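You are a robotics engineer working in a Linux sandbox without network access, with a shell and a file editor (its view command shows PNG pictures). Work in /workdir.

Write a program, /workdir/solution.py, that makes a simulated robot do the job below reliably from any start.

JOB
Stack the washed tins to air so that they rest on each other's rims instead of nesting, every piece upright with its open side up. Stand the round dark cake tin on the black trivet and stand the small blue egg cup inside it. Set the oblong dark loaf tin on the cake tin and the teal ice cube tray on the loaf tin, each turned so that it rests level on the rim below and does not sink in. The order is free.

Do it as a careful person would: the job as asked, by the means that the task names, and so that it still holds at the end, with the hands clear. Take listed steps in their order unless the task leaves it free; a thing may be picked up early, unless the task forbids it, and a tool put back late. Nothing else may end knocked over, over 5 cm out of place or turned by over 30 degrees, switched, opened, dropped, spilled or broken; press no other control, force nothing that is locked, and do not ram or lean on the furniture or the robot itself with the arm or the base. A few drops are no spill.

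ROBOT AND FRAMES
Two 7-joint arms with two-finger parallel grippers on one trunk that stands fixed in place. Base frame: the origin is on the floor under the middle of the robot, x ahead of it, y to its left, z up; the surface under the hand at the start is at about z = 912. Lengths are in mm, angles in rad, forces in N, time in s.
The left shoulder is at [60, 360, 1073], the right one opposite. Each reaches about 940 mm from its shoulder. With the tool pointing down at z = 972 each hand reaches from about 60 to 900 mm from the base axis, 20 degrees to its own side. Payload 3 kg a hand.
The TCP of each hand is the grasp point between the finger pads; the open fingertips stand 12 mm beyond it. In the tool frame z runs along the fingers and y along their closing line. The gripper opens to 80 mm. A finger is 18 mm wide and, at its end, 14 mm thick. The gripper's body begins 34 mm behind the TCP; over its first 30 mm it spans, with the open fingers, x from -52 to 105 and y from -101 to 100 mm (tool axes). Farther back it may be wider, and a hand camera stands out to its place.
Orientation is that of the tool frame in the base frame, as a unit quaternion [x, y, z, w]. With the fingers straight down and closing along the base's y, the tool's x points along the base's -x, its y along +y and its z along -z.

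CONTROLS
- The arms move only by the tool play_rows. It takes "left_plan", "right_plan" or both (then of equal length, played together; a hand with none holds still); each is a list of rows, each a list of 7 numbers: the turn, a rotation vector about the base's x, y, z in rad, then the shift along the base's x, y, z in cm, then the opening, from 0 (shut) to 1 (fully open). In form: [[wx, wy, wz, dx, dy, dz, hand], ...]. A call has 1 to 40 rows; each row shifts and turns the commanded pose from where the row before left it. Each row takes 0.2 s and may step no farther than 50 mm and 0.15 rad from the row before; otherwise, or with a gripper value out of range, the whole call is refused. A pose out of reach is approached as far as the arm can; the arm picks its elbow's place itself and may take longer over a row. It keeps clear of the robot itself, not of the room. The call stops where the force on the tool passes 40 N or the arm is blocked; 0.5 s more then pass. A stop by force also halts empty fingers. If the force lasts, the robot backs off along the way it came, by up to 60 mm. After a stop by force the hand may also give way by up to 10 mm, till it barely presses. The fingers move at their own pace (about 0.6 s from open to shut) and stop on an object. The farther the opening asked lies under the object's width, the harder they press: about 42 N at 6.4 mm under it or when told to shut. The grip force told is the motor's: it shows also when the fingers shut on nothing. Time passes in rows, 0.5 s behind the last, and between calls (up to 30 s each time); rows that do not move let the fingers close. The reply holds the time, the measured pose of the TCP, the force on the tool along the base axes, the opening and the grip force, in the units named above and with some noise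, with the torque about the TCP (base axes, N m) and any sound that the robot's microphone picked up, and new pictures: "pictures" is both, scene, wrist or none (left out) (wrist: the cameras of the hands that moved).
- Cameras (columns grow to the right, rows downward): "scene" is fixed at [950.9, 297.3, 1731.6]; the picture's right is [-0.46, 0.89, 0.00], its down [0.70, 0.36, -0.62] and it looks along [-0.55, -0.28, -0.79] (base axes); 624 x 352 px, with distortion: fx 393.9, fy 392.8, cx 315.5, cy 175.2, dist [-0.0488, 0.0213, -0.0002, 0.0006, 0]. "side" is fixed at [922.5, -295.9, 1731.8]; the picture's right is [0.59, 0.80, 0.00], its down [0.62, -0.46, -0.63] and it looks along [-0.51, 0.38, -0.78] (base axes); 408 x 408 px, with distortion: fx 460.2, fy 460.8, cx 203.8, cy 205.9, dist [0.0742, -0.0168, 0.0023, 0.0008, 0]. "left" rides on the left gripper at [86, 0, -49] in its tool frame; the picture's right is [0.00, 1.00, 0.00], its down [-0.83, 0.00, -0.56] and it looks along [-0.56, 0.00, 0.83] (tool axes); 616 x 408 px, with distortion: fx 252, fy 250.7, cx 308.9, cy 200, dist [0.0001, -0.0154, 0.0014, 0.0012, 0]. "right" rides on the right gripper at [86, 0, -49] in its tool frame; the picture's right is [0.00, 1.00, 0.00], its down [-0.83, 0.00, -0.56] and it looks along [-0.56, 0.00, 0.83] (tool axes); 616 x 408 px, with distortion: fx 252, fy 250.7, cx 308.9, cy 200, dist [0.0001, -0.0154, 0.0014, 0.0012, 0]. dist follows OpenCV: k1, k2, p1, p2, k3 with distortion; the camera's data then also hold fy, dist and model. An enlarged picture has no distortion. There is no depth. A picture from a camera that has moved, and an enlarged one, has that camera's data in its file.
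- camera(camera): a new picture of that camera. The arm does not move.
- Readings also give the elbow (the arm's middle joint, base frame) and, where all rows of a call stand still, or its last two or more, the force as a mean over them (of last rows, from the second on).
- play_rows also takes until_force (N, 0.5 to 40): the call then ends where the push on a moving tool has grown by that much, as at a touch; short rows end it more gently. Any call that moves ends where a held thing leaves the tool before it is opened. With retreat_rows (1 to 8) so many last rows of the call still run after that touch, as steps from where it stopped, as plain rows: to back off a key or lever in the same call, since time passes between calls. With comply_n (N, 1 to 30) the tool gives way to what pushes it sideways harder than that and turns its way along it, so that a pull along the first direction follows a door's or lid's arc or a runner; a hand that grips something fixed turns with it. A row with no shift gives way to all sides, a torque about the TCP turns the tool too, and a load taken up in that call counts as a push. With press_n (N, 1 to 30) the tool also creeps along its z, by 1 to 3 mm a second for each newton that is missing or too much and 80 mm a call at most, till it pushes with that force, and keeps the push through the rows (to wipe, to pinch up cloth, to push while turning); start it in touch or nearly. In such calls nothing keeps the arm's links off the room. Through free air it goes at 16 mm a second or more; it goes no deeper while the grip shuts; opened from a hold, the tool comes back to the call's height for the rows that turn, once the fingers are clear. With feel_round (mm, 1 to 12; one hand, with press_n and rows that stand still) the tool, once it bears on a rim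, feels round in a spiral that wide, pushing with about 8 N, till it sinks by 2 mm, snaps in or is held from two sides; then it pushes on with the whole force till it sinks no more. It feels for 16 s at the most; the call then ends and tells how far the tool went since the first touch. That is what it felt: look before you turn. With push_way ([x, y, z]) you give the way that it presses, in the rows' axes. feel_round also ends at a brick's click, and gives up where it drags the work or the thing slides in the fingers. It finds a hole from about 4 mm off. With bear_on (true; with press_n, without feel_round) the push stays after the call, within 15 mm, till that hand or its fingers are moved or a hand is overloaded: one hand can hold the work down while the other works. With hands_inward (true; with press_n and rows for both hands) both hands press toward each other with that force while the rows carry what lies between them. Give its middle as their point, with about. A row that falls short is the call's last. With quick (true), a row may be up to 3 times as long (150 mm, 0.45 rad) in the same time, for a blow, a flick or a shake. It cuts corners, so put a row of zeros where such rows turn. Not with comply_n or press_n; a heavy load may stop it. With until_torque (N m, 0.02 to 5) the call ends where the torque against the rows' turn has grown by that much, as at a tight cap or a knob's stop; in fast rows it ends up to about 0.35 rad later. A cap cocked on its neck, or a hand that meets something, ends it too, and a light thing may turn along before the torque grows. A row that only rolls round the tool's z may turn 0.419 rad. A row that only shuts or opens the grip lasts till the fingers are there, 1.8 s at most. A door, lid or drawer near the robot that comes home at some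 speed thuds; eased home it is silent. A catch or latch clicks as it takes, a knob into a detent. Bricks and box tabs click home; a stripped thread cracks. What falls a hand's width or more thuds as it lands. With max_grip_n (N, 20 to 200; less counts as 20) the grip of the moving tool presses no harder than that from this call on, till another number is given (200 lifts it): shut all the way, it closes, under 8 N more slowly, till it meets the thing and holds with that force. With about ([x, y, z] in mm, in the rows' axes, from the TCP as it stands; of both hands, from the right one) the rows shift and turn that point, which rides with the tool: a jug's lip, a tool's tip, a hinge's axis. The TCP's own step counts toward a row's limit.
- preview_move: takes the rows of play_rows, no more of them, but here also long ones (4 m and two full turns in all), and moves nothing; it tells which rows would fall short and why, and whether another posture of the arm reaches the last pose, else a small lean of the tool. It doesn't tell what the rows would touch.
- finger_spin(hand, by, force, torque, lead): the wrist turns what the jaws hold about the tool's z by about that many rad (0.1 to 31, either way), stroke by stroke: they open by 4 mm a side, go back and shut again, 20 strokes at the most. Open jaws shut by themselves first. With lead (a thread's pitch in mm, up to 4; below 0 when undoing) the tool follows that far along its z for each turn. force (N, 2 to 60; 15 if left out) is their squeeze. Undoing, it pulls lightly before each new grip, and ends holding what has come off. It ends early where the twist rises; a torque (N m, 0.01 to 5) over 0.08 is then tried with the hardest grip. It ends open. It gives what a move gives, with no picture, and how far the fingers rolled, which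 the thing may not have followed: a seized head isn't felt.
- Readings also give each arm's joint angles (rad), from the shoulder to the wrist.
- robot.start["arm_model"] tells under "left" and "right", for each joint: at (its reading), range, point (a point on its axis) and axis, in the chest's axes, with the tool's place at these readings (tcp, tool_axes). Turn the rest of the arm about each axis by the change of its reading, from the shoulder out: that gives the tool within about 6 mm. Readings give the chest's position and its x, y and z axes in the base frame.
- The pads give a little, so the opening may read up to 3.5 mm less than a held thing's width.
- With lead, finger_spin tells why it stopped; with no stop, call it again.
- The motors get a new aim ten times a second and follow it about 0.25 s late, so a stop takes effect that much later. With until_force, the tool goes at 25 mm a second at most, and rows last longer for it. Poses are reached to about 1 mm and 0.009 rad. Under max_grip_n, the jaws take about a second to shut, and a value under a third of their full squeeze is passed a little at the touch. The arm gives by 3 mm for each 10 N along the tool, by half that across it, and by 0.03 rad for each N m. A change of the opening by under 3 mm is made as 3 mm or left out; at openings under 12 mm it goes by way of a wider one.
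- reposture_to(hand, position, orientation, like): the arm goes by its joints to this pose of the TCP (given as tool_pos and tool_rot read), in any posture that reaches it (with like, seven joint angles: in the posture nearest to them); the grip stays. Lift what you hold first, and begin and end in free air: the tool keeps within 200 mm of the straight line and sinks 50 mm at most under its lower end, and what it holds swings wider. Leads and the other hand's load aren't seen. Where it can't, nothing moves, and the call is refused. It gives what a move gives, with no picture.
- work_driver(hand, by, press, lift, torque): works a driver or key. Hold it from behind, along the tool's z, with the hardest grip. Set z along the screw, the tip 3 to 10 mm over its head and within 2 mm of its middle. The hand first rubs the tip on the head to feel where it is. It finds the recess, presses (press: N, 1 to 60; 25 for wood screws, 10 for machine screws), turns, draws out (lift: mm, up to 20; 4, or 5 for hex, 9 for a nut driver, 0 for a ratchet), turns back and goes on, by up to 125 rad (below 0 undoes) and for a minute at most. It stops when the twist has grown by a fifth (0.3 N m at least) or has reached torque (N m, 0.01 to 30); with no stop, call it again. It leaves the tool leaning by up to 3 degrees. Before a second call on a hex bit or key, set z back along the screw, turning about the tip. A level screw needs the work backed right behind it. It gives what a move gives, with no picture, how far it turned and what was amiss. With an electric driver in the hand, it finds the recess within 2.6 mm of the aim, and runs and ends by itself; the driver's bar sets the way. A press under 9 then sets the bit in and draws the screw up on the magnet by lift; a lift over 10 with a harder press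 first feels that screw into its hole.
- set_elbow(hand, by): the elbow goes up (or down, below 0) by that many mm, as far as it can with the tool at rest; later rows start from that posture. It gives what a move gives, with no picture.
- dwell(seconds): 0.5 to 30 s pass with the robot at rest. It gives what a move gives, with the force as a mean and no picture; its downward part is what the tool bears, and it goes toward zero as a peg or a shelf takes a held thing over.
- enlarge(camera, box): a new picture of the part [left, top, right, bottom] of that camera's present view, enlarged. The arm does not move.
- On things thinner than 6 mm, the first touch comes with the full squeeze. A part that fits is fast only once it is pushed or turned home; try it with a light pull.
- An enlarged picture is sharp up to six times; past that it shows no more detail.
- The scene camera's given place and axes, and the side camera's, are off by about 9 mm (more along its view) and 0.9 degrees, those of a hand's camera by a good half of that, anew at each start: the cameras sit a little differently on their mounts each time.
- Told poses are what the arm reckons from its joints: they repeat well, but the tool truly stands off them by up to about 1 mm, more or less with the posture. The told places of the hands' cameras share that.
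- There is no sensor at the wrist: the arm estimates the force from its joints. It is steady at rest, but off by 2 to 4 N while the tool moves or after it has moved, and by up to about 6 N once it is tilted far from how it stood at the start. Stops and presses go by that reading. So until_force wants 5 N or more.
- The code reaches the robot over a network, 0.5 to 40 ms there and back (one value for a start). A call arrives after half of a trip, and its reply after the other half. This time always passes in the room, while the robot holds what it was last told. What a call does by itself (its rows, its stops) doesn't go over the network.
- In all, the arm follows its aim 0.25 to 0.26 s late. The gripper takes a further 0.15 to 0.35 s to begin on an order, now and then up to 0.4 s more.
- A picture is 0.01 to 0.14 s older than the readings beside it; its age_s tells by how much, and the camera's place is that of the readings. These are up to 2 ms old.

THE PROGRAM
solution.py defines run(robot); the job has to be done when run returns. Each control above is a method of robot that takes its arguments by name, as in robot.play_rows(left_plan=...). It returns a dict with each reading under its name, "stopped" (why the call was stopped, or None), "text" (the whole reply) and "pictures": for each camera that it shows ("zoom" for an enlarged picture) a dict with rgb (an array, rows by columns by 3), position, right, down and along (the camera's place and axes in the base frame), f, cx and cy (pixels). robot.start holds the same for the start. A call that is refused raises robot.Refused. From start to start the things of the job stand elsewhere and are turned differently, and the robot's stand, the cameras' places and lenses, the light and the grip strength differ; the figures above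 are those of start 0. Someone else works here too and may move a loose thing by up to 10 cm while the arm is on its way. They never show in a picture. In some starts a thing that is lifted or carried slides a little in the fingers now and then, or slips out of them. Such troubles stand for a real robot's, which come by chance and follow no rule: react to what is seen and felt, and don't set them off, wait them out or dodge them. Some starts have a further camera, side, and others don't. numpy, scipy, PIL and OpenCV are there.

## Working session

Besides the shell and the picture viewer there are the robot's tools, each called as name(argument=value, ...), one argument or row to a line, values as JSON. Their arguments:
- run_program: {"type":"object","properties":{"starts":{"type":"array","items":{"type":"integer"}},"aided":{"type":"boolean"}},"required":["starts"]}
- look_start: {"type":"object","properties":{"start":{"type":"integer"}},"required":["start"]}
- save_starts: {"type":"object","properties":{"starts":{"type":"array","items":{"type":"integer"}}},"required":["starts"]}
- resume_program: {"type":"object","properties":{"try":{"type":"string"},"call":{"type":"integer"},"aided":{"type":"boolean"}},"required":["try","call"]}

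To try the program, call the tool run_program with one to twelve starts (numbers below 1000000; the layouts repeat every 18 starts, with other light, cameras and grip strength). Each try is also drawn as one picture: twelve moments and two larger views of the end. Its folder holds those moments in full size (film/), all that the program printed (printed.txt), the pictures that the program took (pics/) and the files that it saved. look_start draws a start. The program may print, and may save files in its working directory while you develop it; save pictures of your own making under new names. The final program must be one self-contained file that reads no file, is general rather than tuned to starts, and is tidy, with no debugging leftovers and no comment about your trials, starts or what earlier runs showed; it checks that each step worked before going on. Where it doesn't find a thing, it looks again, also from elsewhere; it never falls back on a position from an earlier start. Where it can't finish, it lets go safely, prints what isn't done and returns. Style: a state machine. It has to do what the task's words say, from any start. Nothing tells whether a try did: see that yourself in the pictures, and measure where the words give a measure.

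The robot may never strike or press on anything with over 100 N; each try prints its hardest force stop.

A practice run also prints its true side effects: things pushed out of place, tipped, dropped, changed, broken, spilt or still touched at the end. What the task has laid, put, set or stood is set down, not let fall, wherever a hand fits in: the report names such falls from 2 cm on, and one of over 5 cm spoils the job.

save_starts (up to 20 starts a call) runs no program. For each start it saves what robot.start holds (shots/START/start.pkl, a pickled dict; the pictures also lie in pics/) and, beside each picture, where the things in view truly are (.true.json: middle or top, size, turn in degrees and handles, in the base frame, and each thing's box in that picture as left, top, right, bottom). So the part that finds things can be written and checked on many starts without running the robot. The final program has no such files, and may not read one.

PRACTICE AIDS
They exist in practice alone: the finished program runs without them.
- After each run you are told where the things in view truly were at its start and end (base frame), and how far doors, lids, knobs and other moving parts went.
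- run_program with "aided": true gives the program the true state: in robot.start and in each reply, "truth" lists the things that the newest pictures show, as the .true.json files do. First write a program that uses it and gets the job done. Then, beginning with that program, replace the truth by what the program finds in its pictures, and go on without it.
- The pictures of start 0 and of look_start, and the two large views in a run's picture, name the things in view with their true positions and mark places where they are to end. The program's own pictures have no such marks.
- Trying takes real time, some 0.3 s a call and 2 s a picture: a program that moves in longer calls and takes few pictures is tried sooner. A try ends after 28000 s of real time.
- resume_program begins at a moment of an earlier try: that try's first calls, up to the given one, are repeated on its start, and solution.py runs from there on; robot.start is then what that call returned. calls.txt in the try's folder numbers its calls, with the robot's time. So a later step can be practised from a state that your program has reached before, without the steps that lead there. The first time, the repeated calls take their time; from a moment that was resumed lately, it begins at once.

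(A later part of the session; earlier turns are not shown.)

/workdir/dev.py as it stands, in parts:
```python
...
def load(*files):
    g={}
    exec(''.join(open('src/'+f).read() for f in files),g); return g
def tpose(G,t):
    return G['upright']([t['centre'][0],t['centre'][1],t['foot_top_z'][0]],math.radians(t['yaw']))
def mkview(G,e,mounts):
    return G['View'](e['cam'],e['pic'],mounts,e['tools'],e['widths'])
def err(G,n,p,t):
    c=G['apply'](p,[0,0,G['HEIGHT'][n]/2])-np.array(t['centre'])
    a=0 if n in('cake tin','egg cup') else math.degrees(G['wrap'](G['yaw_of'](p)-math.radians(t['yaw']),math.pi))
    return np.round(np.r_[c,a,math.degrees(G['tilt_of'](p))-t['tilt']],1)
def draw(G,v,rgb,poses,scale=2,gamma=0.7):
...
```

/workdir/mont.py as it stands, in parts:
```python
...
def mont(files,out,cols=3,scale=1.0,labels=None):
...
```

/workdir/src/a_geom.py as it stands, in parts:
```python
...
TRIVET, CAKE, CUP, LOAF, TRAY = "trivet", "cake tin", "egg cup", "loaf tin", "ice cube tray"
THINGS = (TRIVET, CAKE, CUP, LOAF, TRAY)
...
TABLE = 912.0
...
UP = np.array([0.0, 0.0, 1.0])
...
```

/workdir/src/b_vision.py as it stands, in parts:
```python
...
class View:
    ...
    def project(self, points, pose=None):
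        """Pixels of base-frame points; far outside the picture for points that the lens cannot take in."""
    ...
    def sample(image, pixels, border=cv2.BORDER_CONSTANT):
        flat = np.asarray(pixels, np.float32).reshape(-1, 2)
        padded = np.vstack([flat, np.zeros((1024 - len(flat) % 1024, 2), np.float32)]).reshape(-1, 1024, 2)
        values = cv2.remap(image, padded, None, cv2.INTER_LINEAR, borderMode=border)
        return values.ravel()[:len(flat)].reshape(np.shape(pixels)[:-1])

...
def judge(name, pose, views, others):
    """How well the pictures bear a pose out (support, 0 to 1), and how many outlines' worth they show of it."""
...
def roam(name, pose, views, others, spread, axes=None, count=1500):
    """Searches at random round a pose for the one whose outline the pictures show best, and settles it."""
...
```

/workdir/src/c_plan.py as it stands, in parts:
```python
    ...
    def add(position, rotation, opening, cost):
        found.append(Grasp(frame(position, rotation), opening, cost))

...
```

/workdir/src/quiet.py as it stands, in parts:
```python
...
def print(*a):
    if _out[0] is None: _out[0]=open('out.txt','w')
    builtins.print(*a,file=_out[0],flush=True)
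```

```bash
cd /workdir && cat dev.py mont.py tsurvey.py; cat tplan.py
```

```text
import pickle,glob,sys,time,math,numpy as np,cv2,mont
def load(*files):
    g={}
    exec(''.join(open('src/'+f).read() for f in files),g); return g
def tpose(G,t):
    return G['upright']([t['centre'][0],t['centre'][1],t['foot_top_z'][0]],math.radians(t['yaw']))
def mkview(G,e,mounts):
    return G['View'](e['cam'],e['pic'],mounts,e['tools'],e['widths'])
def err(G,n,p,t):
    c=G['apply'](p,[0,0,G['HEIGHT'][n]/2])-np.array(t['centre'])
    a=0 if n in('cake tin','egg cup') else math.degrees(G['wrap'](G['yaw_of'](p)-math.radians(t['yaw']),math.pi))
    return np.round(np.r_[c,a,math.degrees(G['tilt_of'](p))-t['tilt']],1)
def draw(G,v,rgb,poses,scale=2,gamma=0.7):
    im=cv2.resize(((rgb[...,::-1]/255.)**gamma*255).astype(np.uint8),None,fx=scale,fy=scale,interpolation=cv2.INTER_CUBIC)
    m=cv2.resize(v.free,None,fx=scale,fy=scale)<0.5; im[m]=im[m]*0.7+np.array([0,0,50])
    for n,p in poses.items():
        P=G['apply'](p,G['EDGES'][n][0]); s=v.seen_edges(n,p,{a:b for a,b in poses.items() if a!=n})
        for (u,w),ok in zip((v.project(P)+0.5)*scale-0.5,s):
            if ok and abs(u)<5000 and abs(w)<5000: cv2.circle(im,(int(round(u)),int(round(w))),1,(0,255,255) if ok else (255,0,255),-1)
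    return im
import sys,cv2,numpy as np
def mont(files,out,cols=3,scale=1.0,labels=None):
    ims=[cv2.imread(f) if isinstance(f,str) else f for f in files]
    ims=[cv2.resize(i,None,fx=scale,fy=scale,interpolation=cv2.INTER_CUBIC if scale>1 else cv2.INTER_AREA) for i in ims]
    h=max(i.shape[0] for i in ims);w=max(i.shape[1] for i in ims)
    rows=(len(ims)+cols-1)//cols
    M=np.zeros((rows*h,cols*w,3),np.uint8)
    for k,i in enumerate(ims):
        r,c=divmod(k,cols);M[r*h:r*h+i.shape[0],c*w:c*w+i.shape[1]]=i
        t=labels[k] if labels else (files[k][-28:] if isinstance(files[k],str) else str(k))
        cv2.putText(M,t,(c*w+3,r*h+14),0,0.45,(0,255,255),1)
    cv2.imwrite(out,M)
if __name__=='__main__':
    mont(sys.argv[4:],sys.argv[1],int(sys.argv[2]),float(sys.argv[3]))
from dev import *
G=load('a_geom.py','b_vision.py'); globals().update({k:v for k,v in G.items() if not k.startswith('__')})
CAL={}
for f in sorted(glob.glob('runs/004_start*/log.pkl')):
    L=pickle.load(open(f,'rb')); mounts={}; E=[e for e in L if e['tag'].startswith('survey') and e['cam']!='scene']
    t=time.time(); V=[mkview(G,e,mounts) for e in E]; T={}
    for e in E: T.update(e['truth'])
    poses={}; out=[]
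    for n in THINGS:
        DEBUG.clear(); c=scan(n,V,TABLE,(280,900,-620,560),3,12); poses[n]=c[0]
        far=[d for d,p in zip(DEBUG,c) if apart(p,c[0])>45]
        out.append('%s %.0f %.2f/%.2f'%(n[:4],np.hypot(*err(G,n,c[0],T[n])[:2]),DEBUG[0],far[0] if far else 0))
    t1=time.time(); calibrate(V,poses,mounts); CAL[f]=mounts
    print(f[9:-8],'%.1f %.1fs'%(t1-t,time.time()-t1),' | '.join(out))
    print('    ',' '.join('%s %.2f'%(err(G,n,poses[n],T[n])[:4].tolist(),judge(n,poses[n],V,{a:b for a,b in poses.items() if a!=n}).support) for n in THINGS))
pickle.dump(CAL,open('cal.pkl','wb'))
import json,glob,time,sys
exec(open('src/a_geom.py').read()+open('src/c_plan.py').read())
for s in range(18):
    T={}
    for f in glob.glob(f'shots/{s}/pics/*.true.json'):
        for t in json.load(open(f))['things']: T.setdefault(t['name'],t)
    room=Room()
    for n in THINGS: t=T[n]; room.poses[n]=upright([*t['centre'][:2],t['foot_top_z'][0]],math.radians(t['yaw']))
    out=[]
    for n in (CAKE,CUP,LOAF,TRAY):
        t0=time.time(); P=room.plan(n,room.goals(n))
        if not P: out.append(n+' NONE'); break
        out.append('%s %s c%.1f gc%.1f y%d %.1fs'%(n[:4],P.hand[0],P.cost,P.grasp.cost,math.degrees(yaw_of(P.goal)),time.time()-t0)); room.poses[n]=P.goal
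    print(s,' | '.join(out))
```

```bash
cd /workdir && cat dump.py; ls runs/004_start5 runs/004_start5/pics | head -60; cat runs/004_start5/out.txt | cut -c1-260; ls runs/004_start5/film | head -3; ls runs/004_start5/*.png runs/*.png 2>/dev/null
```

```text
import json,glob,pickle,sys
for s in map(int,sys.argv[1:]):
    T={}
    for f in glob.glob(f'shots/{s}/pics/*.true.json'):
        for t in json.load(open(f))['things']: T.setdefault(t['name'],t)
    st=pickle.load(open(f'shots/{s}/start.pkl','rb'))
    print('---',s,st['left_tool_pos'],st['right_tool_pos'],st['chest position'],{c:(p['rgb'].shape[:2],p['f']) for c,p in st['pictures'].items()}, st['pictures']['scene']['position'])
    for n in ['cake tin','trivet','egg cup','loaf tin','ice cube tray']:
        t=T.pop(n,None)
        print('  ',n,t and (t['centre'],t['size'],t['yaw'],t['tilt'],t['foot_top_z']))
    print('    others:',[(n,t.get('centre'),t.get('size')) for n,t in T.items()])
runs/004_start5:
calls.txt
film
film.png
log.pkl
out.txt
pics
printed.txt
solution.py

runs/004_start5/pics:
000_left.json
000_left.png
000_right.json
000_right.png
000_scene.json
000_scene.png
000_side.json
000_side.png
002_left.json
002_left.png
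003_right.json
003_right.png
005_left.json
005_left.png
006_right.json
006_right.png
007_scene.json
007_scene.png
009_left.json
009_left.png
010_right.json
010_right.png
014_right.json
014_right.png
017_right.json
017_right.png
019_right.json
019_right.png
021_right.json
021_right.png
022_left.json
022_left.png
023_scene.json
023_scene.png
025_right.json
025_right.png
028_right.json
028_right.png
029_left.json
029_left.png
033_right.json
033_right.png
036_right.json
036_right.png
038_right.json
038_right.png
041_right.json
041_right.png
042_left.json
cake tin right cost 0.6 g [  -0. -100.   53.] gc 0.0 twist -1.29->-1.43 stretch 460 628 goal yaw -14 cpu 0.6
  hover right t 18.3 tcp [529.4, -99.2, 1027.0] w 36.1 F [-1.0, -0.3, 1.1] | true [530.0, 0.0, 949.0] 0.0 tilt 0 inhand [-1.2 99.5 77.6]  []
  grip right t 22.8 tcp [529.9, -99.3, 964.5] w 3.0 F [-1.0, 0.1, 0.8] | true [530.0, -3.0, 949.0] 0.0 tilt 0 inhand [-0.2 96.3 15.5]  []
  !! MOVED trivet [740.   0. 912.] -> [811.   1. 912.] at over cake tin 26.0
  over right t 26.0 tcp [713.9, -96.3, 998.4] w 3.0 F [0.0, 0.6, -3.6] | true [739.0, -4.0, 969.0] -15.0 tilt 1 inhand [ 0.1 95.7 29.3]  []
  set right t 27.3 tcp [714.2, -96.4, 994.7] w 3.0 F [-0.4, -0.1, -2.0] | true [739.0, -3.0, 968.0] -15.0 tilt 0 inhand [ 0.4 96.3 27.7] STOP stopped in row 3 (right hand): []
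  left right t 30.1 tcp [714.2, -96.6, 1057.0] w 30.0 F [0.5, 0.6, -2.3] | true [740.0, -3.0, 967.0] -15.0 tilt 0 inhand [-0.7 96.4 90.8]  []
egg cup right cost 2.0 g [ 0.  0. 49.] gc -0.0 twist -1.08->-1.18 stretch 646 652 goal yaw 49 cpu 2.7
  hover right t 37.8 tcp [779.4, -465.9, 1023.5] w 80.2 F [-0.2, 0.0, 0.1] | true [780.0, -466.0, 943.0] 20.0 tilt 0 inhand [-0.2  0.3 80.5]  []
  grip right t 42.9 tcp [779.8, -465.4, 960.1] w 46.4 F [-0.4, -0.1, 1.5] | true [780.0, -466.0, 943.0] 20.0 tilt 0 inhand [-0.5 -0.3 17.1]  []
  over right t 48.5 tcp [706.2, -21.3, 1069.6] w 46.4 F [0.3, -0.1, -0.8] | true [707.0, -21.0, 1052.0] 50.0 tilt 1 inhand [-0.9  0.2 17.6]  []
  set right t 51.9 tcp [706.1, -21.2, 982.0] w 46.4 F [-0.7, 1.5, 0.2] | true [707.0, -21.0, 965.0] 50.0 tilt 0 inhand [-0.9  0.1 17. ] STOP stopped in row 6 (right hand): []
  left right t 54.6 tcp [706.5, -21.7, 1043.0] w 68.0 F [-0.7, 0.2, -0.1] | true [707.0, -21.0, 965.0] 50.0 tilt 0 inhand [-0.6  0.7 78. ]  []
loaf tin left cost 1.8 g [ -0. -53.  48.] gc 0.0 twist 1.18->0.05 stretch 505 650 goal yaw -75 cpu 0.1
  hover left t 61.5 tcp [600.0, 158.7, 1021.0] w 37.6 F [1.5, 0.8, 0.1] | true [600.0, 220.0, 947.0] 0.0 tilt 0 inhand [-0.1 50.2 81.9]  []
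  grip left t 66.3 tcp [599.4, 167.4, 959.6] w 3.0 F [1.0, 0.7, 0.8] | true [600.0, 220.0, 947.0] 0.0 tilt 0 inhand [-0.4 50.3 19.8]  []
  over left t 71.0 tcp [688.9, -17.9, 1068.8] w 3.0 F [-0.4, 2.7, -2.9] | true [740.0, -6.0, 1056.0] -75.0 tilt 1 inhand [-2.  50.2 19.7]  []
  set left t 73.0 tcp [689.7, -16.6, 1052.6] w 3.0 F [2.2, 1.2, -0.9] | true [741.0, -5.0, 1040.0] -75.0 tilt 0 inhand [-1.9 50.2 20. ] STOP stopped in row 6 (left hand):  []
  left left t 75.9 tcp [681.1, -19.2, 1113.3] w 31.9 F [1.2, 2.3, 0.9] | true [741.0, -5.0, 1040.0] -75.0 tilt 0 inhand [-1.4 50.4 81.4]  []
ice cube tray left cost 4.9 g [-36.   0.  23.] gc 2.4 twist -1.19->-1.54 stretch 619 674 goal yaw 14 cpu 0.2
  hover left t 81.5 tcp [490.6, -209.4, 997.0] w 27.0 F [1.6, 0.9, -1.0] | true [534.0, -200.0, 928.0] 12.0 tilt 0 inhand [33.4 -0.1 75. ]  []
  grip left t 86.3 tcp [497.8, -206.6, 933.6] w 4.6 F [1.0, 1.2, 1.4] | true [534.0, -199.0, 928.0] 12.0 tilt 0 inhand [35.7  0.2 11.2]  []
  over left t 90.8 tcp [706.9, -14.3, 1114.6] w 4.6 F [0.1, 2.1, 1.2] | true [743.0, -6.0, 1109.0] 15.0 tilt 0 inhand [35.8  1.3 11.1]  []
  set left t 93.0 tcp [706.3, -14.4, 1096.7] w 4.6 F [2.2, 0.6, 1.2] | true [742.0, -5.0, 1091.0] 15.0 tilt 0 inhand [35.6  0.2 11.3] STOP stopped in row 7 (left hand):  []
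  left left t 95.8 tcp [697.6, -17.1, 1157.9] w 23.6 F [0.5, 0.8, 1.6] | true [742.0, -6.0, 1091.0] 15.0 tilt 0 inhand [35.6  0.7 72.8]  []
00_0s.png
01_14s.png
02_21s.png
runs/004_start5/film.png
```

View /workdir/start0/pics/000_scene.png

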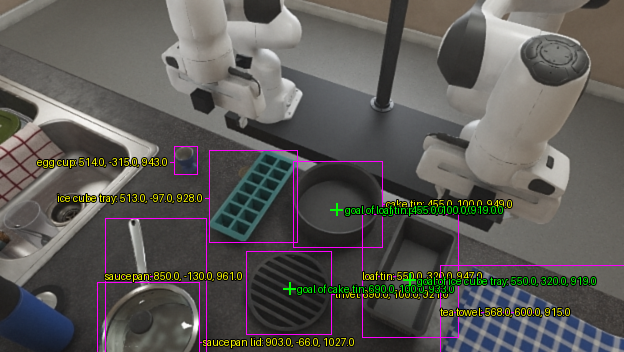

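```bash
cd /workdir && cat > t4.py <<'E'
from dev import *
G=load('a_geom.py','b_vision.py'); globals().update({k:v for k,v in G.items() if not k.startswith('__')})
CAL=pickle.load(open('cal.pkl','rb'))
f='runs/004_start%s/log.pkl'%sys.argv[1]; L=pickle.load(open(f,'rb')); mounts=CAL[f]
ims=[];lab=[];T={}
for e in L:
    T.update(e['truth'])
    if e['cam']=='scene' or not any(e['tag'].startswith(t) for t in sys.argv[2].split(',')): continue
    v=mkview(G,e,mounts); ims.append(draw(G,v,e['pic']['rgb'],{n:tpose(G,T[n]) for n in THINGS},1)); lab.append(e['tag']+' '+e['cam'])
mont.mont(ims,'v/m.png',4,0.8,lab)
E
python3 t4.py 5 hover,down,over
```

```text
(no output)
```

View /workdir/v/m.png

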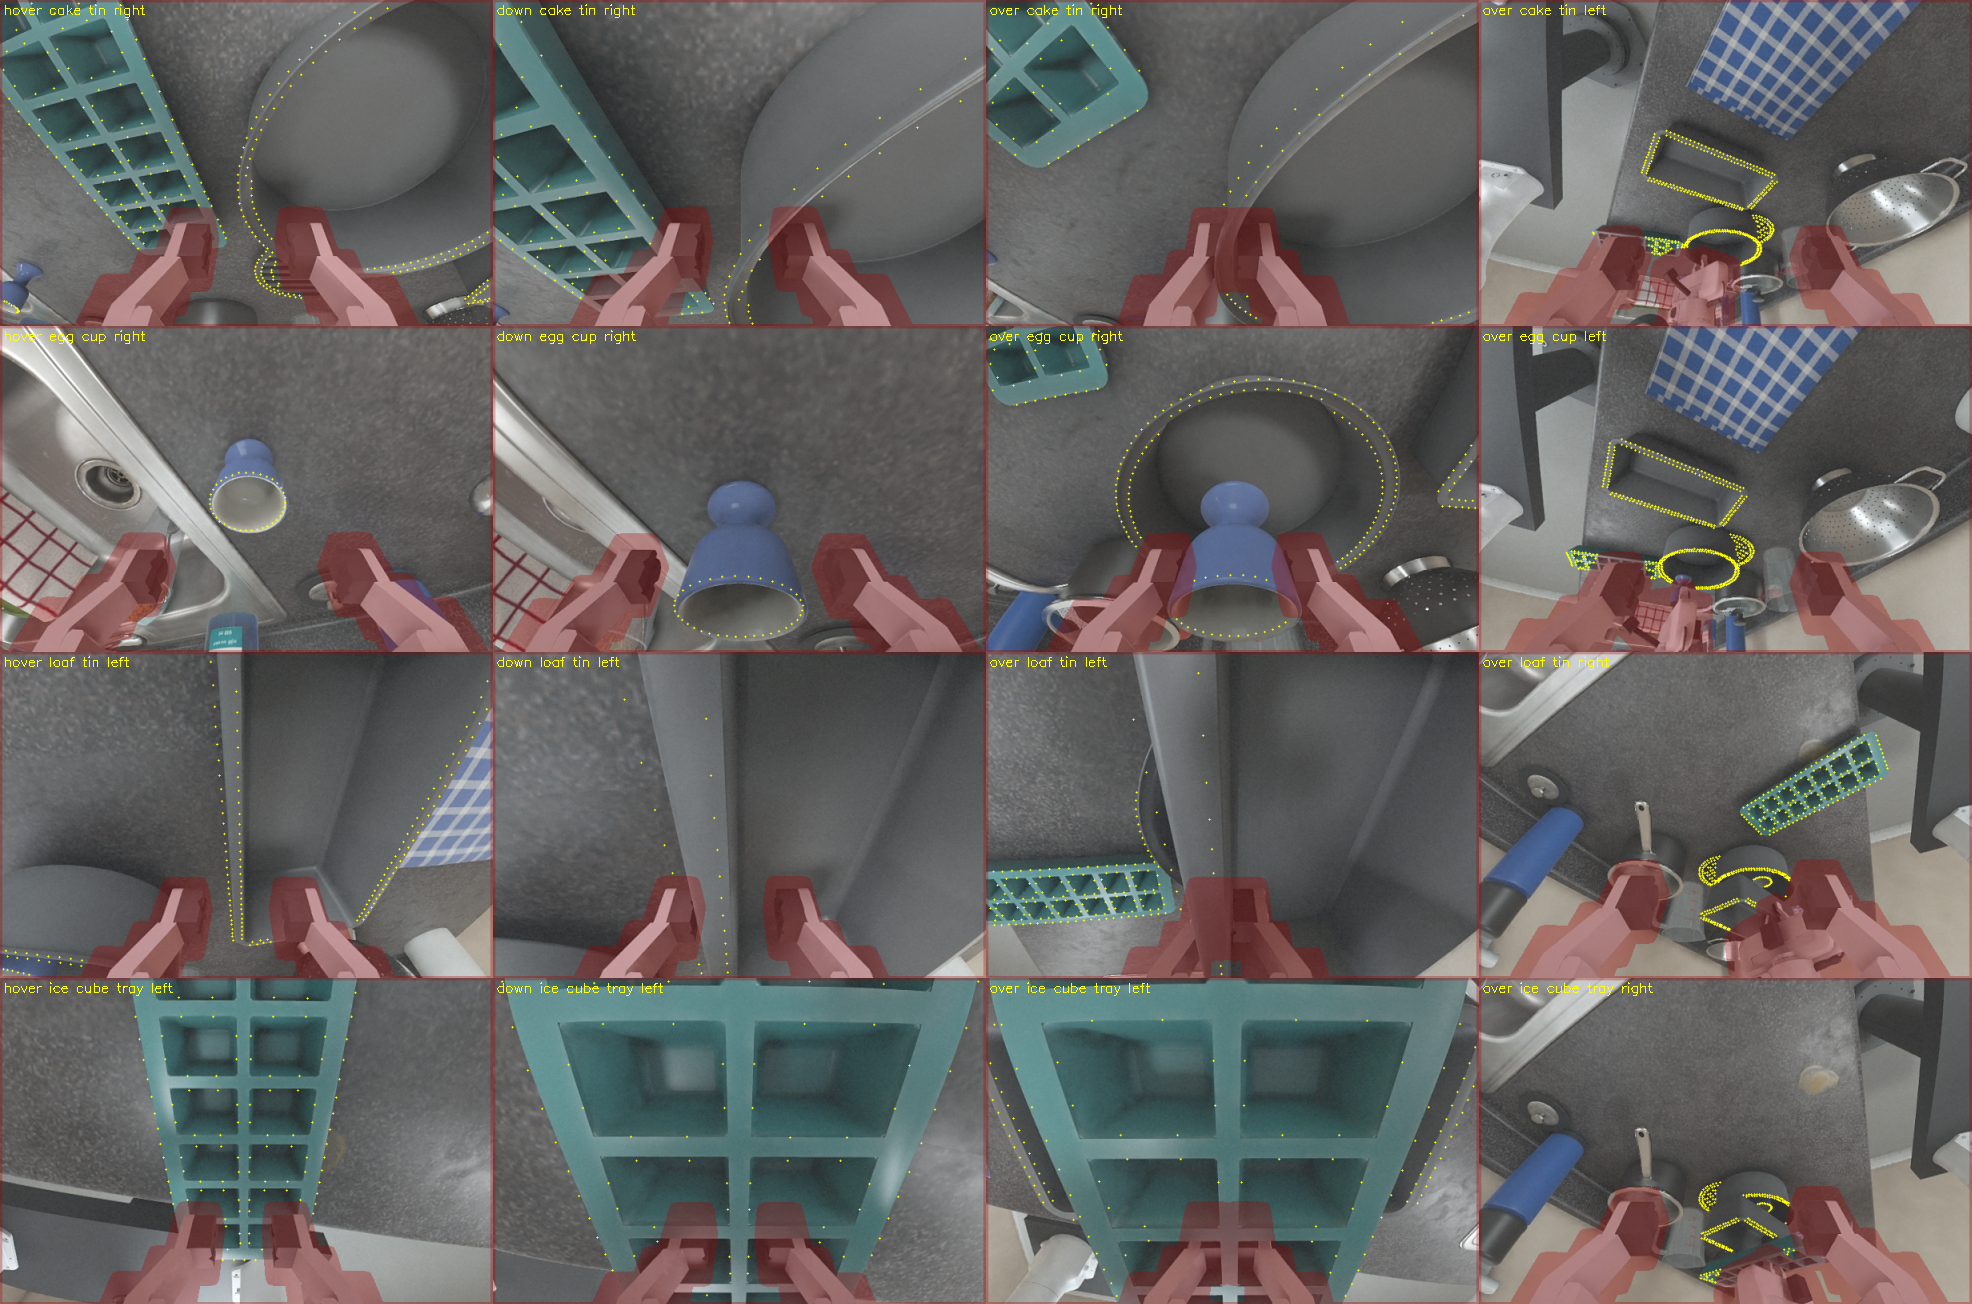

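```bash
cd /workdir && cat > t5.py <<'E'
from dev import *
G=load('a_geom.py','b_vision.py'); globals().update({k:v for k,v in G.items() if not k.startswith('__')})
CAL=pickle.load(open('cal.pkl','rb'))
np.set_printoptions(suppress=True,linewidth=200)
for n in (CAKE,CUP,LOAF,TRAY):
  print(n)
  for f in sorted(CAL):
    L=pickle.load(open(f,'rb')); mounts=CAL[f]; T={}; out=[]; seen=set()
    for e in L:
        T.update(e['truth'])
        if e['tag'] not in ('hover '+n,'down '+n) or e['tag'] in seen: continue
        seen.add(e['tag'])
        v=mkview(G,e,mounts); P={m:tpose(G,T[m]) for m in THINGS}; p=P.pop(n)
        j=judge(n,p,[v],P)
        s=roam(n,p,[v],P,np.array([4,4,3,0.005,0.005,0.02]),count=400)
        out.append('%s j%.2f s%.2f sh%.2f %s'%(e['tag'][:4],j.support,s.support,s.share,err(G,n,s.pose,T[n])[:4].tolist()))
    print('  ',f[14:-8],' | '.join(out))
E
python3 t5.py
```

```text
cake tin
   1 hove j0.39 s0.73 sh0.55 [-1.1, -1.5, -2.8, 0.0] | down j0.43 s0.50 sh0.14 [-4.2, 5.2, 2.9, 0.0]
   10 hove j0.56 s0.75 sh0.54 [0.7, 0.9, -1.6, 0.0] | down j0.55 s0.64 sh0.17 [-3.5, 2.4, 0.8, 0.0]
   14 hove j0.54 s0.71 sh0.45 [0.7, 1.1, -2.0, 0.0] | down j0.46 s0.56 sh0.16 [2.5, 1.2, -3.6, 0.0]
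   2 hove j0.55 s0.73 sh0.50 [1.8, 0.1, -0.9, 0.0] | down j0.44 s0.46 sh0.20 [4.8, -1.2, -4.1, 0.0]
   3 hove j0.53 s0.79 sh0.50 [-0.7, -1.4, -2.8, 0.0] | down j0.48 s0.52 sh0.21 [-2.5, -2.2, -3.0, 0.0]
   4 hove j0.59 s0.76 sh0.47 [0.9, 1.1, -1.7, 0.0] | down j0.45 s0.57 sh0.15 [2.8, -0.4, -5.1, 0.0]
   5 hove j0.50 s0.63 sh0.42 [-3.2, -1.1, 0.7, 0.0] | down j0.49 s0.50 sh0.17 [4.4, -0.4, -2.0, 0.0]
   6 hove j0.55 s0.76 sh0.44 [-1.6, -1.3, -2.1, 0.0] | down j0.49 s0.44 sh0.16 [-6.0, 4.3, 1.6, 0.0]
   8 hove j0.53 s0.74 sh0.45 [0.4, 1.7, -1.3, 0.0] | down j0.49 s0.53 sh0.15 [-3.8, -0.6, -1.4, 0.0]
   9 hove j0.47 s0.74 sh0.44 [-2.0, -1.6, -1.6, 0.0] | down j0.35 s0.50 sh0.10 [-3.9, 3.0, 2.5, 0.0]
egg cup
   1 hove j0.72 s0.94 sh1.00 [-0.3, -1.2, -2.3, 0.0] | down j0.79 s0.92 sh1.00 [-1.1, -0.8, -1.2, 0.0]
   10 hove j0.91 s0.93 sh1.00 [0.5, 0.2, 0.9, 0.0] | down j0.66 s0.93 sh0.76 [-0.2, 0.8, 1.3, 0.0]
   14 hove j0.75 s0.94 sh1.00 [1.5, -0.4, 0.6, 0.0] | down j0.48 s0.48 sh0.62 [9.7, 3.3, 4.1, 0.0]
   2 hove j0.61 s0.94 sh1.00 [2.9, 1.7, -0.9, 0.0] | down j0.54 s0.48 sh1.00 [0.3, 1.8, 3.4, 0.0]
   3 hove j0.93 s0.94 sh1.00 [-0.1, -0.6, 0.2, 0.0] | down j0.85 s0.90 sh0.84 [-0.6, -0.9, 1.0, 0.0]
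   4 hove j0.75 s0.93 sh1.00 [-1.4, 1.2, -0.2, 0.0] | down j0.67 s0.86 sh0.89 [-2.4, 1.5, 0.1, 0.0]
   5 hove j0.71 s0.93 sh1.00 [1.6, 0.1, 1.3, 0.0] | down j0.46 s0.64 sh1.00 [-5.8, 1.1, 3.9, 0.0]
   6 hove j0.78 s0.78 sh1.00 [0.5, 1.1, 1.7, 0.0] | down j0.30 s0.82 sh1.00 [2.8, 3.4, 0.7, 0.0]
   8 hove j0.69 s0.94 sh1.00 [1.0, -1.1, 1.0, 0.0] | down j0.48 s0.74 sh1.00 [-9.1, -2.1, 5.3, 0.0]
   9 hove j0.75 s0.93 sh1.00 [-0.6, 2.2, -0.0, 0.0] | down j0.70 s0.78 sh1.00 [-5.6, -2.4, 3.4, 0.0]
loaf tin
   1 hove j0.85 s0.88 sh0.68 [2.0, -0.1, 0.3, 0.2] | down j0.61 s0.60 sh0.16 [4.0, -0.9, -3.8, 0.2]
   10 hove j0.76 s0.86 sh0.71 [2.3, 0.3, -0.0, 0.6] | down j0.63 s0.37 sh0.34 [-1.7, -1.9, -8.0, -0.8]
   14 hove j0.74 s0.87 sh0.64 [3.0, 0.6, 0.9, 0.3] | down j0.55 s0.66 sh0.10 [-0.6, 1.1, -0.4, 0.4]
   2 hove j0.63 s0.85 sh0.69 [2.2, 0.7, 1.4, -0.3] | down j0.64 s0.61 sh0.16 [-2.1, 0.3, 0.4, 0.3]
   3 hove j0.73 s0.85 sh0.68 [-5.6, 1.3, 0.7, -0.1] | down j0.55 s0.74 sh0.16 [1.5, 1.0, 0.9, -0.0]
   4 hove j0.81 s0.89 sh0.66 [1.6, 0.8, 0.0, -0.4] | down j0.56 s0.59 sh0.09 [0.8, -0.4, 2.8, -0.1]
   5 hove j0.32 s0.80 sh0.68 [3.1, 2.2, 0.1, -0.0] | down j0.26 s0.65 sh0.12 [-2.3, 2.9, -0.3, 0.5]
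   6 hove j0.70 s0.79 sh0.63 [1.3, -1.3, 0.6, 0.3] | down j0.75 s0.77 sh0.17 [1.8, -0.4, -1.2, 0.2]
   8 hove j0.68 s0.84 sh0.65 [0.3, 1.3, 0.3, -0.1] | down j0.45 s0.64 sh0.15 [-1.3, 1.1, -4.9, 0.1]
   9 hove j0.82 s0.86 sh0.66 [2.7, 0.1, 0.3, -0.1] | down j0.49 s0.56 sh0.08 [-1.3, -0.9, 3.0, 0.3]
ice cube tray
   1 hove j0.72 s0.86 sh0.64 [2.6, -0.7, -1.5, -0.2] | down j0.67 s0.81 sh0.33 [1.9, -0.5, -0.9, -0.1]
   10 hove j0.83 s0.87 sh0.69 [-0.1, -0.5, -1.0, -0.2] | down j0.70 s0.78 sh0.29 [0.1, -1.4, -1.0, -0.2]
   14 hove j0.62 s0.89 sh0.58 [2.3, -0.6, 0.2, 0.3] | down j0.60 s0.77 sh0.31 [2.3, -0.9, -0.3, 0.2]
   2 hove j0.69 s0.83 sh0.67 [0.9, -0.1, 1.2, -0.1] | down j0.74 s0.78 sh0.30 [0.6, 0.2, -0.2, 0.1]
   3 hove j0.79 s0.86 sh0.57 [0.6, -0.6, 0.4, -0.0] | down j0.64 s0.80 sh0.29 [0.4, -0.5, 0.9, -0.1]
   4 hove j0.71 s0.88 sh0.64 [1.5, 1.0, -1.6, -0.0] | down j0.51 s0.83 sh0.38 [1.0, 1.2, -0.8, -0.1]
   5 hove j0.80 s0.85 sh0.58 [0.0, 0.2, -1.1, -0.2] | down j0.78 s0.82 sh0.36 [0.0, 0.0, -0.6, -0.2]
   6 hove j0.65 s0.85 sh0.62 [-2.4, -1.0, -0.9, 0.2] | down j0.61 s0.81 sh0.35 [-1.8, -0.9, -1.1, 0.2]
   8 hove j0.77 s0.86 sh1.00 [0.4, -0.5, -1.4, -0.5] | down j0.64 s0.81 sh0.28 [0.6, -1.1, -0.5, -0.4]
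   9 hove j0.77 s0.82 sh0.63 [1.4, 0.1, -0.0, -0.1] | down j0.71 s0.71 sh0.25 [-0.0, 0.7, 0.0, 0.4]
```

```bash
cd /workdir && cat src/explib.py | head -70; grep -h -i -m12 "preview\|short\|reach" runs/002_start0/printed.txt runs/003_start0/printed.txt | cut -c1-400 | head -20; grep -h "MOVED\|LOST" runs/004_start*/out.txt | cut -c1-250; grep -H "stretch 2\|stretch 3[0-4]" -A4 runs/004_start*/out.txt | cut -c1-260
```

```text
import numpy as np, cv2, pickle, math, time
from scipy.spatial.transform import Rotation as Rot

def down(yaw=0.0, tilt=0.0, roll=0.0):
    """yaw about base z; tilt: fingers lean toward tool -x (away from camera); roll about tool x"""
    R0=np.diag([-1.,1.,-1.])
    return Rot.from_euler('z',yaw).as_matrix()@R0@Rot.from_euler('y',-tilt).as_matrix()@Rot.from_euler('x',roll).as_matrix()

class X:
    def __init__(s,robot):
        s.r=robot; s.last=robot.start; s.st=dict(robot.start); s.grip={'left':1.0,'right':1.0}; s.log=[]; s.truth={}
        s.upd(robot.start,'start')
    def upd(s,rep,tag=''):
        s.last=rep
        for k,v in rep.items(): s.st[k]=v
        tr=rep.get('truth')
        if tr:
            if isinstance(tr,dict): tr=tr.get('things',tr)
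            for t in tr: s.truth[t['name']]=t
        if rep.get('pictures'):
            s.log.append((tag,{k:v for k,v in s.st.items() if k!='arm_model'},dict(s.truth)))
        return rep
    def pose(s,h):
        return np.array(s.st[h+'_tool_pos'],float),Rot.from_quat(s.st[h+'_tool_rot']).as_matrix()
    def rows(s,h,p,R,grip=None,step=40,astep=0.13,frm=None):
        p0,R0=frm or s.pose(h)
        if R is None: R=R0
        if grip is not None: s.grip[h]=grip
        w=Rot.from_matrix(R@R0.T).as_rotvec(); d=np.array(p,float)-p0
        n=max(1,int(math.ceil(max(np.linalg.norm(d)/step,np.linalg.norm(w)/astep))))
        return [list(map(float,w/n))+list(map(float,d/n/10))+[s.grip[h]] for _ in range(n)]
    def move(s,h,p,R=None,grip=None,step=40,astep=0.13,tag='',pictures='none',**kw):
        rows=s.rows(h,p,R,grip,step,astep)
        while rows:
            last=len(rows)<=40
            rep=s.upd(s.r.play_rows(**{h+'_plan':rows[:40]},pictures=pictures if last else 'none',**kw),tag); rows=rows[40:]
            if rep['stopped']: break
        s.say(h,tag,p)
        return rep
    def say(s,h,tag='',p=None):
        q,R=s.pose(h)
        print(tag,h,'t',s.st['clock'],'at',q,'err',None if p is None else np.round(q-np.array(p),1),'F',s.st[h+'_wrist_force'],'M',s.st[h+'_moment'],'w',s.st[h+'_gripper_width'],s.st[h+'_gripper_force'],'stop',s.last['stopped'])
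    def hand(s,h,g,n=1,tag='grip',**kw):
        s.grip[h]=g
        rep=s.upd(s.r.play_rows(**{h+'_plan':[[0,0,0,0,0,0,g]]*n},pictures='none',**kw),tag); s.say(h,tag); return rep
    def cam(s,c,tag=''):
        return s.upd(s.r.camera(camera=c),tag)['pictures'][c]
    def zoom(s,c,P,half,tag=''):
        pic=s.r.start['pictures'][c] if c in('scene','side') else s.cam(c,tag+'_full')
        v=np.array(P)-pic['position']; z=v@pic['along']
        u=pic['cx']+pic['f']*(v@pic['right'])/z; w=pic['cy']+pic['f']*(v@pic['down'])/z; r=pic['f']*half/z
        H,W=pic['rgb'].shape[:2]
        box=[int(max(0,u-r)),int(max(0,w-r*0.7)),int(min(W,u+r)),int(min(H,w+r*0.7))]
        try:
            rep=s.upd(s.r.enlarge(camera=c,box=box),tag); return rep['pictures']['zoom']
        except s.r.Refused as e: print('refused',e)
    def save(s,name='log.pkl'):
        pickle.dump(s.log,open(name,'wb'))
  !! MOVED cake tin [530. 100. 912.] -> [511. 123. 912.] at hover cake tin 22.2
  !! MOVED cake tin [480.  50. 912.] -> [457. 104. 912.] at hover cake tin 17.9
  !! LOST taken
  !! LOST taken
  !! MOVED ice cube tray [ 580. -140.  912.] -> [ 639. -198.  912.] at down ice cube tray 92.4
  !! LOST taken
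  !! MOVED trivet [740.   0. 912.] -> [811.   1. 912.] at over cake tin 26.0
  !! LOST taken
  !! LOST taken
  !! MOVED trivet [740.  50. 912.] -> [917.  53. 912.] at over cake tin 25.8
  !! MOVED trivet [918.  53. 912.] -> [925.  54. 912.] at set cake tin 27.7
runs/004_start3/out.txt:cake tin left cost 0.5 g [-26.  96.  53.] gc 0.0 twist -1.54->-1.43 stretch 332 501 goal yaw 14 cpu 0.8
runs/004_start3/out.txt-  hover left t 23.0 tcp [404.6, 146.8, 1026.1] w 35.6 F [-0.4, 0.4, -0.1] | true [430.0, 50.0, 949.0] 0.0 tilt 0 inhand [ -0.3 100.1  77. ]  []
runs/004_start3/out.txt-  grip left t 27.7 tcp [404.6, 145.8, 965.6] w 3.1 F [0.1, -0.4, 0.2] | true [422.0, 50.0, 949.0] -5.0 tilt 0 inhand [-7.9 97.  16.6]  []
runs/004_start3/out.txt-  over left t 31.0 tcp [590.5, 135.7, 998.6] w 3.1 F [0.4, -0.2, -3.9] | true [631.0, 48.0, 980.0] 10.0 tilt 1 inhand [-8.4 96.3 18. ]  []
runs/004_start3/out.txt-  set left t 32.8 tcp [591.0, 136.8, 983.6] w 3.1 F [0.0, -0.4, -2.0] | true [633.0, 49.0, 968.0] 11.0 tilt 0 inhand [-8.  96.9 16.4] STOP stopped in row 6 (left hand):  []
--
runs/004_start3/out.txt:egg cup right cost 2.1 g [ 0.  0. 51.] gc 0.9 twist 0.22->0.28 stretch 252 643 goal yaw 8 cpu 1.0
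runs/004_start3/out.txt-  hover right t 41.9 tcp [363.9, -320.0, 1023.9] w 80.1 F [0.1, -1.4, -0.7] | true [360.0, -330.0, 943.0] -21.0 tilt 0 inhand [-3.2 -0.2 81.5]  []
runs/004_start3/out.txt-  grip right t 47.1 tcp [359.9, -330.4, 962.6] w 48.4 F [-0.4, -2.2, 0.5] | true [360.0, -330.0, 943.0] -21.0 tilt 0 inhand [-3.8  0.1 19.2]  []
runs/004_start3/out.txt-  over right t 48.9 tcp [359.7, -329.6, 1056.7] w 15.1 F [0.3, -0.8, -2.0] | true [349.0, -325.0, 943.0] -20.0 tilt 0 inhand [-20.1  11.8 111.9] STOP stopped in row 5 (right hand): the held thing left the tool; the commanded pose is now
runs/004_start3/out.txt-  !! LOST taken
--
runs/004_start3/out.txt:loaf tin left cost 0.1 g [ -0. -53.  48.] gc 0.0 twist 0.75->0.83 stretch 321 585 goal yaw 160 cpu 0.2
runs/004_start3/out.txt-  hover left t 74.1 tcp [451.9, 324.7, 1021.4] w 37.8 F [0.2, -0.1, 0.2] | true [450.0, 264.0, 947.0] 176.0 tilt 0 inhand [ -3.5 -46.8  83.8]  []
runs/004_start3/out.txt-  grip left t 78.6 tcp [453.0, 317.1, 959.8] w 2.8 F [1.6, -0.3, 0.6] | true [450.0, 264.0, 947.0] 176.0 tilt 0 inhand [ -0.6 -50.8  20.2]  []
runs/004_start3/out.txt-  over left t 82.8 tcp [651.4, 98.7, 1069.4] w 2.8 F [-0.5, 0.9, -3.4] | true [634.0, 47.0, 1047.0] 161.0 tilt 1 inhand [ -0.4 -51.1  29.3]  []
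runs/004_start3/out.txt-  set left t 84.5 tcp [650.6, 97.9, 1060.9] w 2.8 F [-0.1, 0.5, -3.7] | true [633.0, 46.0, 1040.0] 161.0 tilt 0 inhand [ -0.3 -51.3  28.5] STOP stopped in row 5 (left hand):  []
```

```bash
cd /workdir && cat > t6.py <<'E'
from dev import *
G=load('a_geom.py','b_vision.py'); globals().update({k:v for k,v in G.items() if not k.startswith('__')})
CAL=pickle.load(open('cal.pkl','rb'))
def relief(views):
    cell=4.0
    floor=np.stack(np.meshgrid(np.arange(250,1050,cell),np.arange(-650,650,cell),[0.0],indexing='ij'),-1)[:,:,0]
    best=np.zeros(floor.shape[:2],np.float32); height=np.full(best.shape,TABLE,np.float32)
    soft=[cv2.GaussianBlur(v.light,(0,0),1.0) for v in views]
    for z in np.arange(TABLE,TABLE+220,7):
        plane=floor+UP*z; total=0; squares=0; count=0
        for v,s in zip(views,soft):
            px=v.project(plane); w=np.float32(v.sample(v.free,px)>0.99)
            slope=np.array(np.gradient(v.sample(s,px,cv2.BORDER_REPLICATE)))
            slope*=w/np.sqrt((slope**2).sum(0)+0.06**2)
            total=total+slope; squares=squares+(slope**2).sum(0); count=count+w
        agree=cv2.blur((total**2).sum(0)-squares,(5,5))/cv2.blur(np.maximum(count*(count-1),6),(5,5))
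        height[agree>best]=z; best=np.maximum(best,agree)
    return floor,height,best
ims=[];lab=[]
for f in sorted(CAL)[:10]:
    L=pickle.load(open(f,'rb')); mounts=CAL[f]; E=[e for e in L if e['tag'].startswith('survey') and e['cam']!='scene']; T={}
    for e in E: T.update(e['truth'])
    V=[mkview(G,e,mounts) for e in E]; t=time.time()
    floor,h,b=relief(V); print(time.time()-t)
    im=cv2.applyColorMap(np.uint8(np.clip((h-912)/220*255,0,255)),cv2.COLORMAP_TURBO); im[b<float(sys.argv[1])]=0
    for n,t in T.items():
        c=t.get('centre') or t.get('top')
        if c: cv2.putText(im,n[:5],(int((c[1]+650)/4),int((c[0]-250)/4)),0,0.25,(255,255,255))
    ims.append(im); lab.append(f[14:-8])
mont.mont(ims,'v/m.png',3,2,lab)
E
python3 t6.py 0.25
```

```text
3.7109012603759766
3.4540185928344727
3.9188153743743896
3.6845953464508057
3.385143280029297
3.838088035583496
3.4856839179992676
5.480525970458984
5.191474914550781
5.3007752895355225
```

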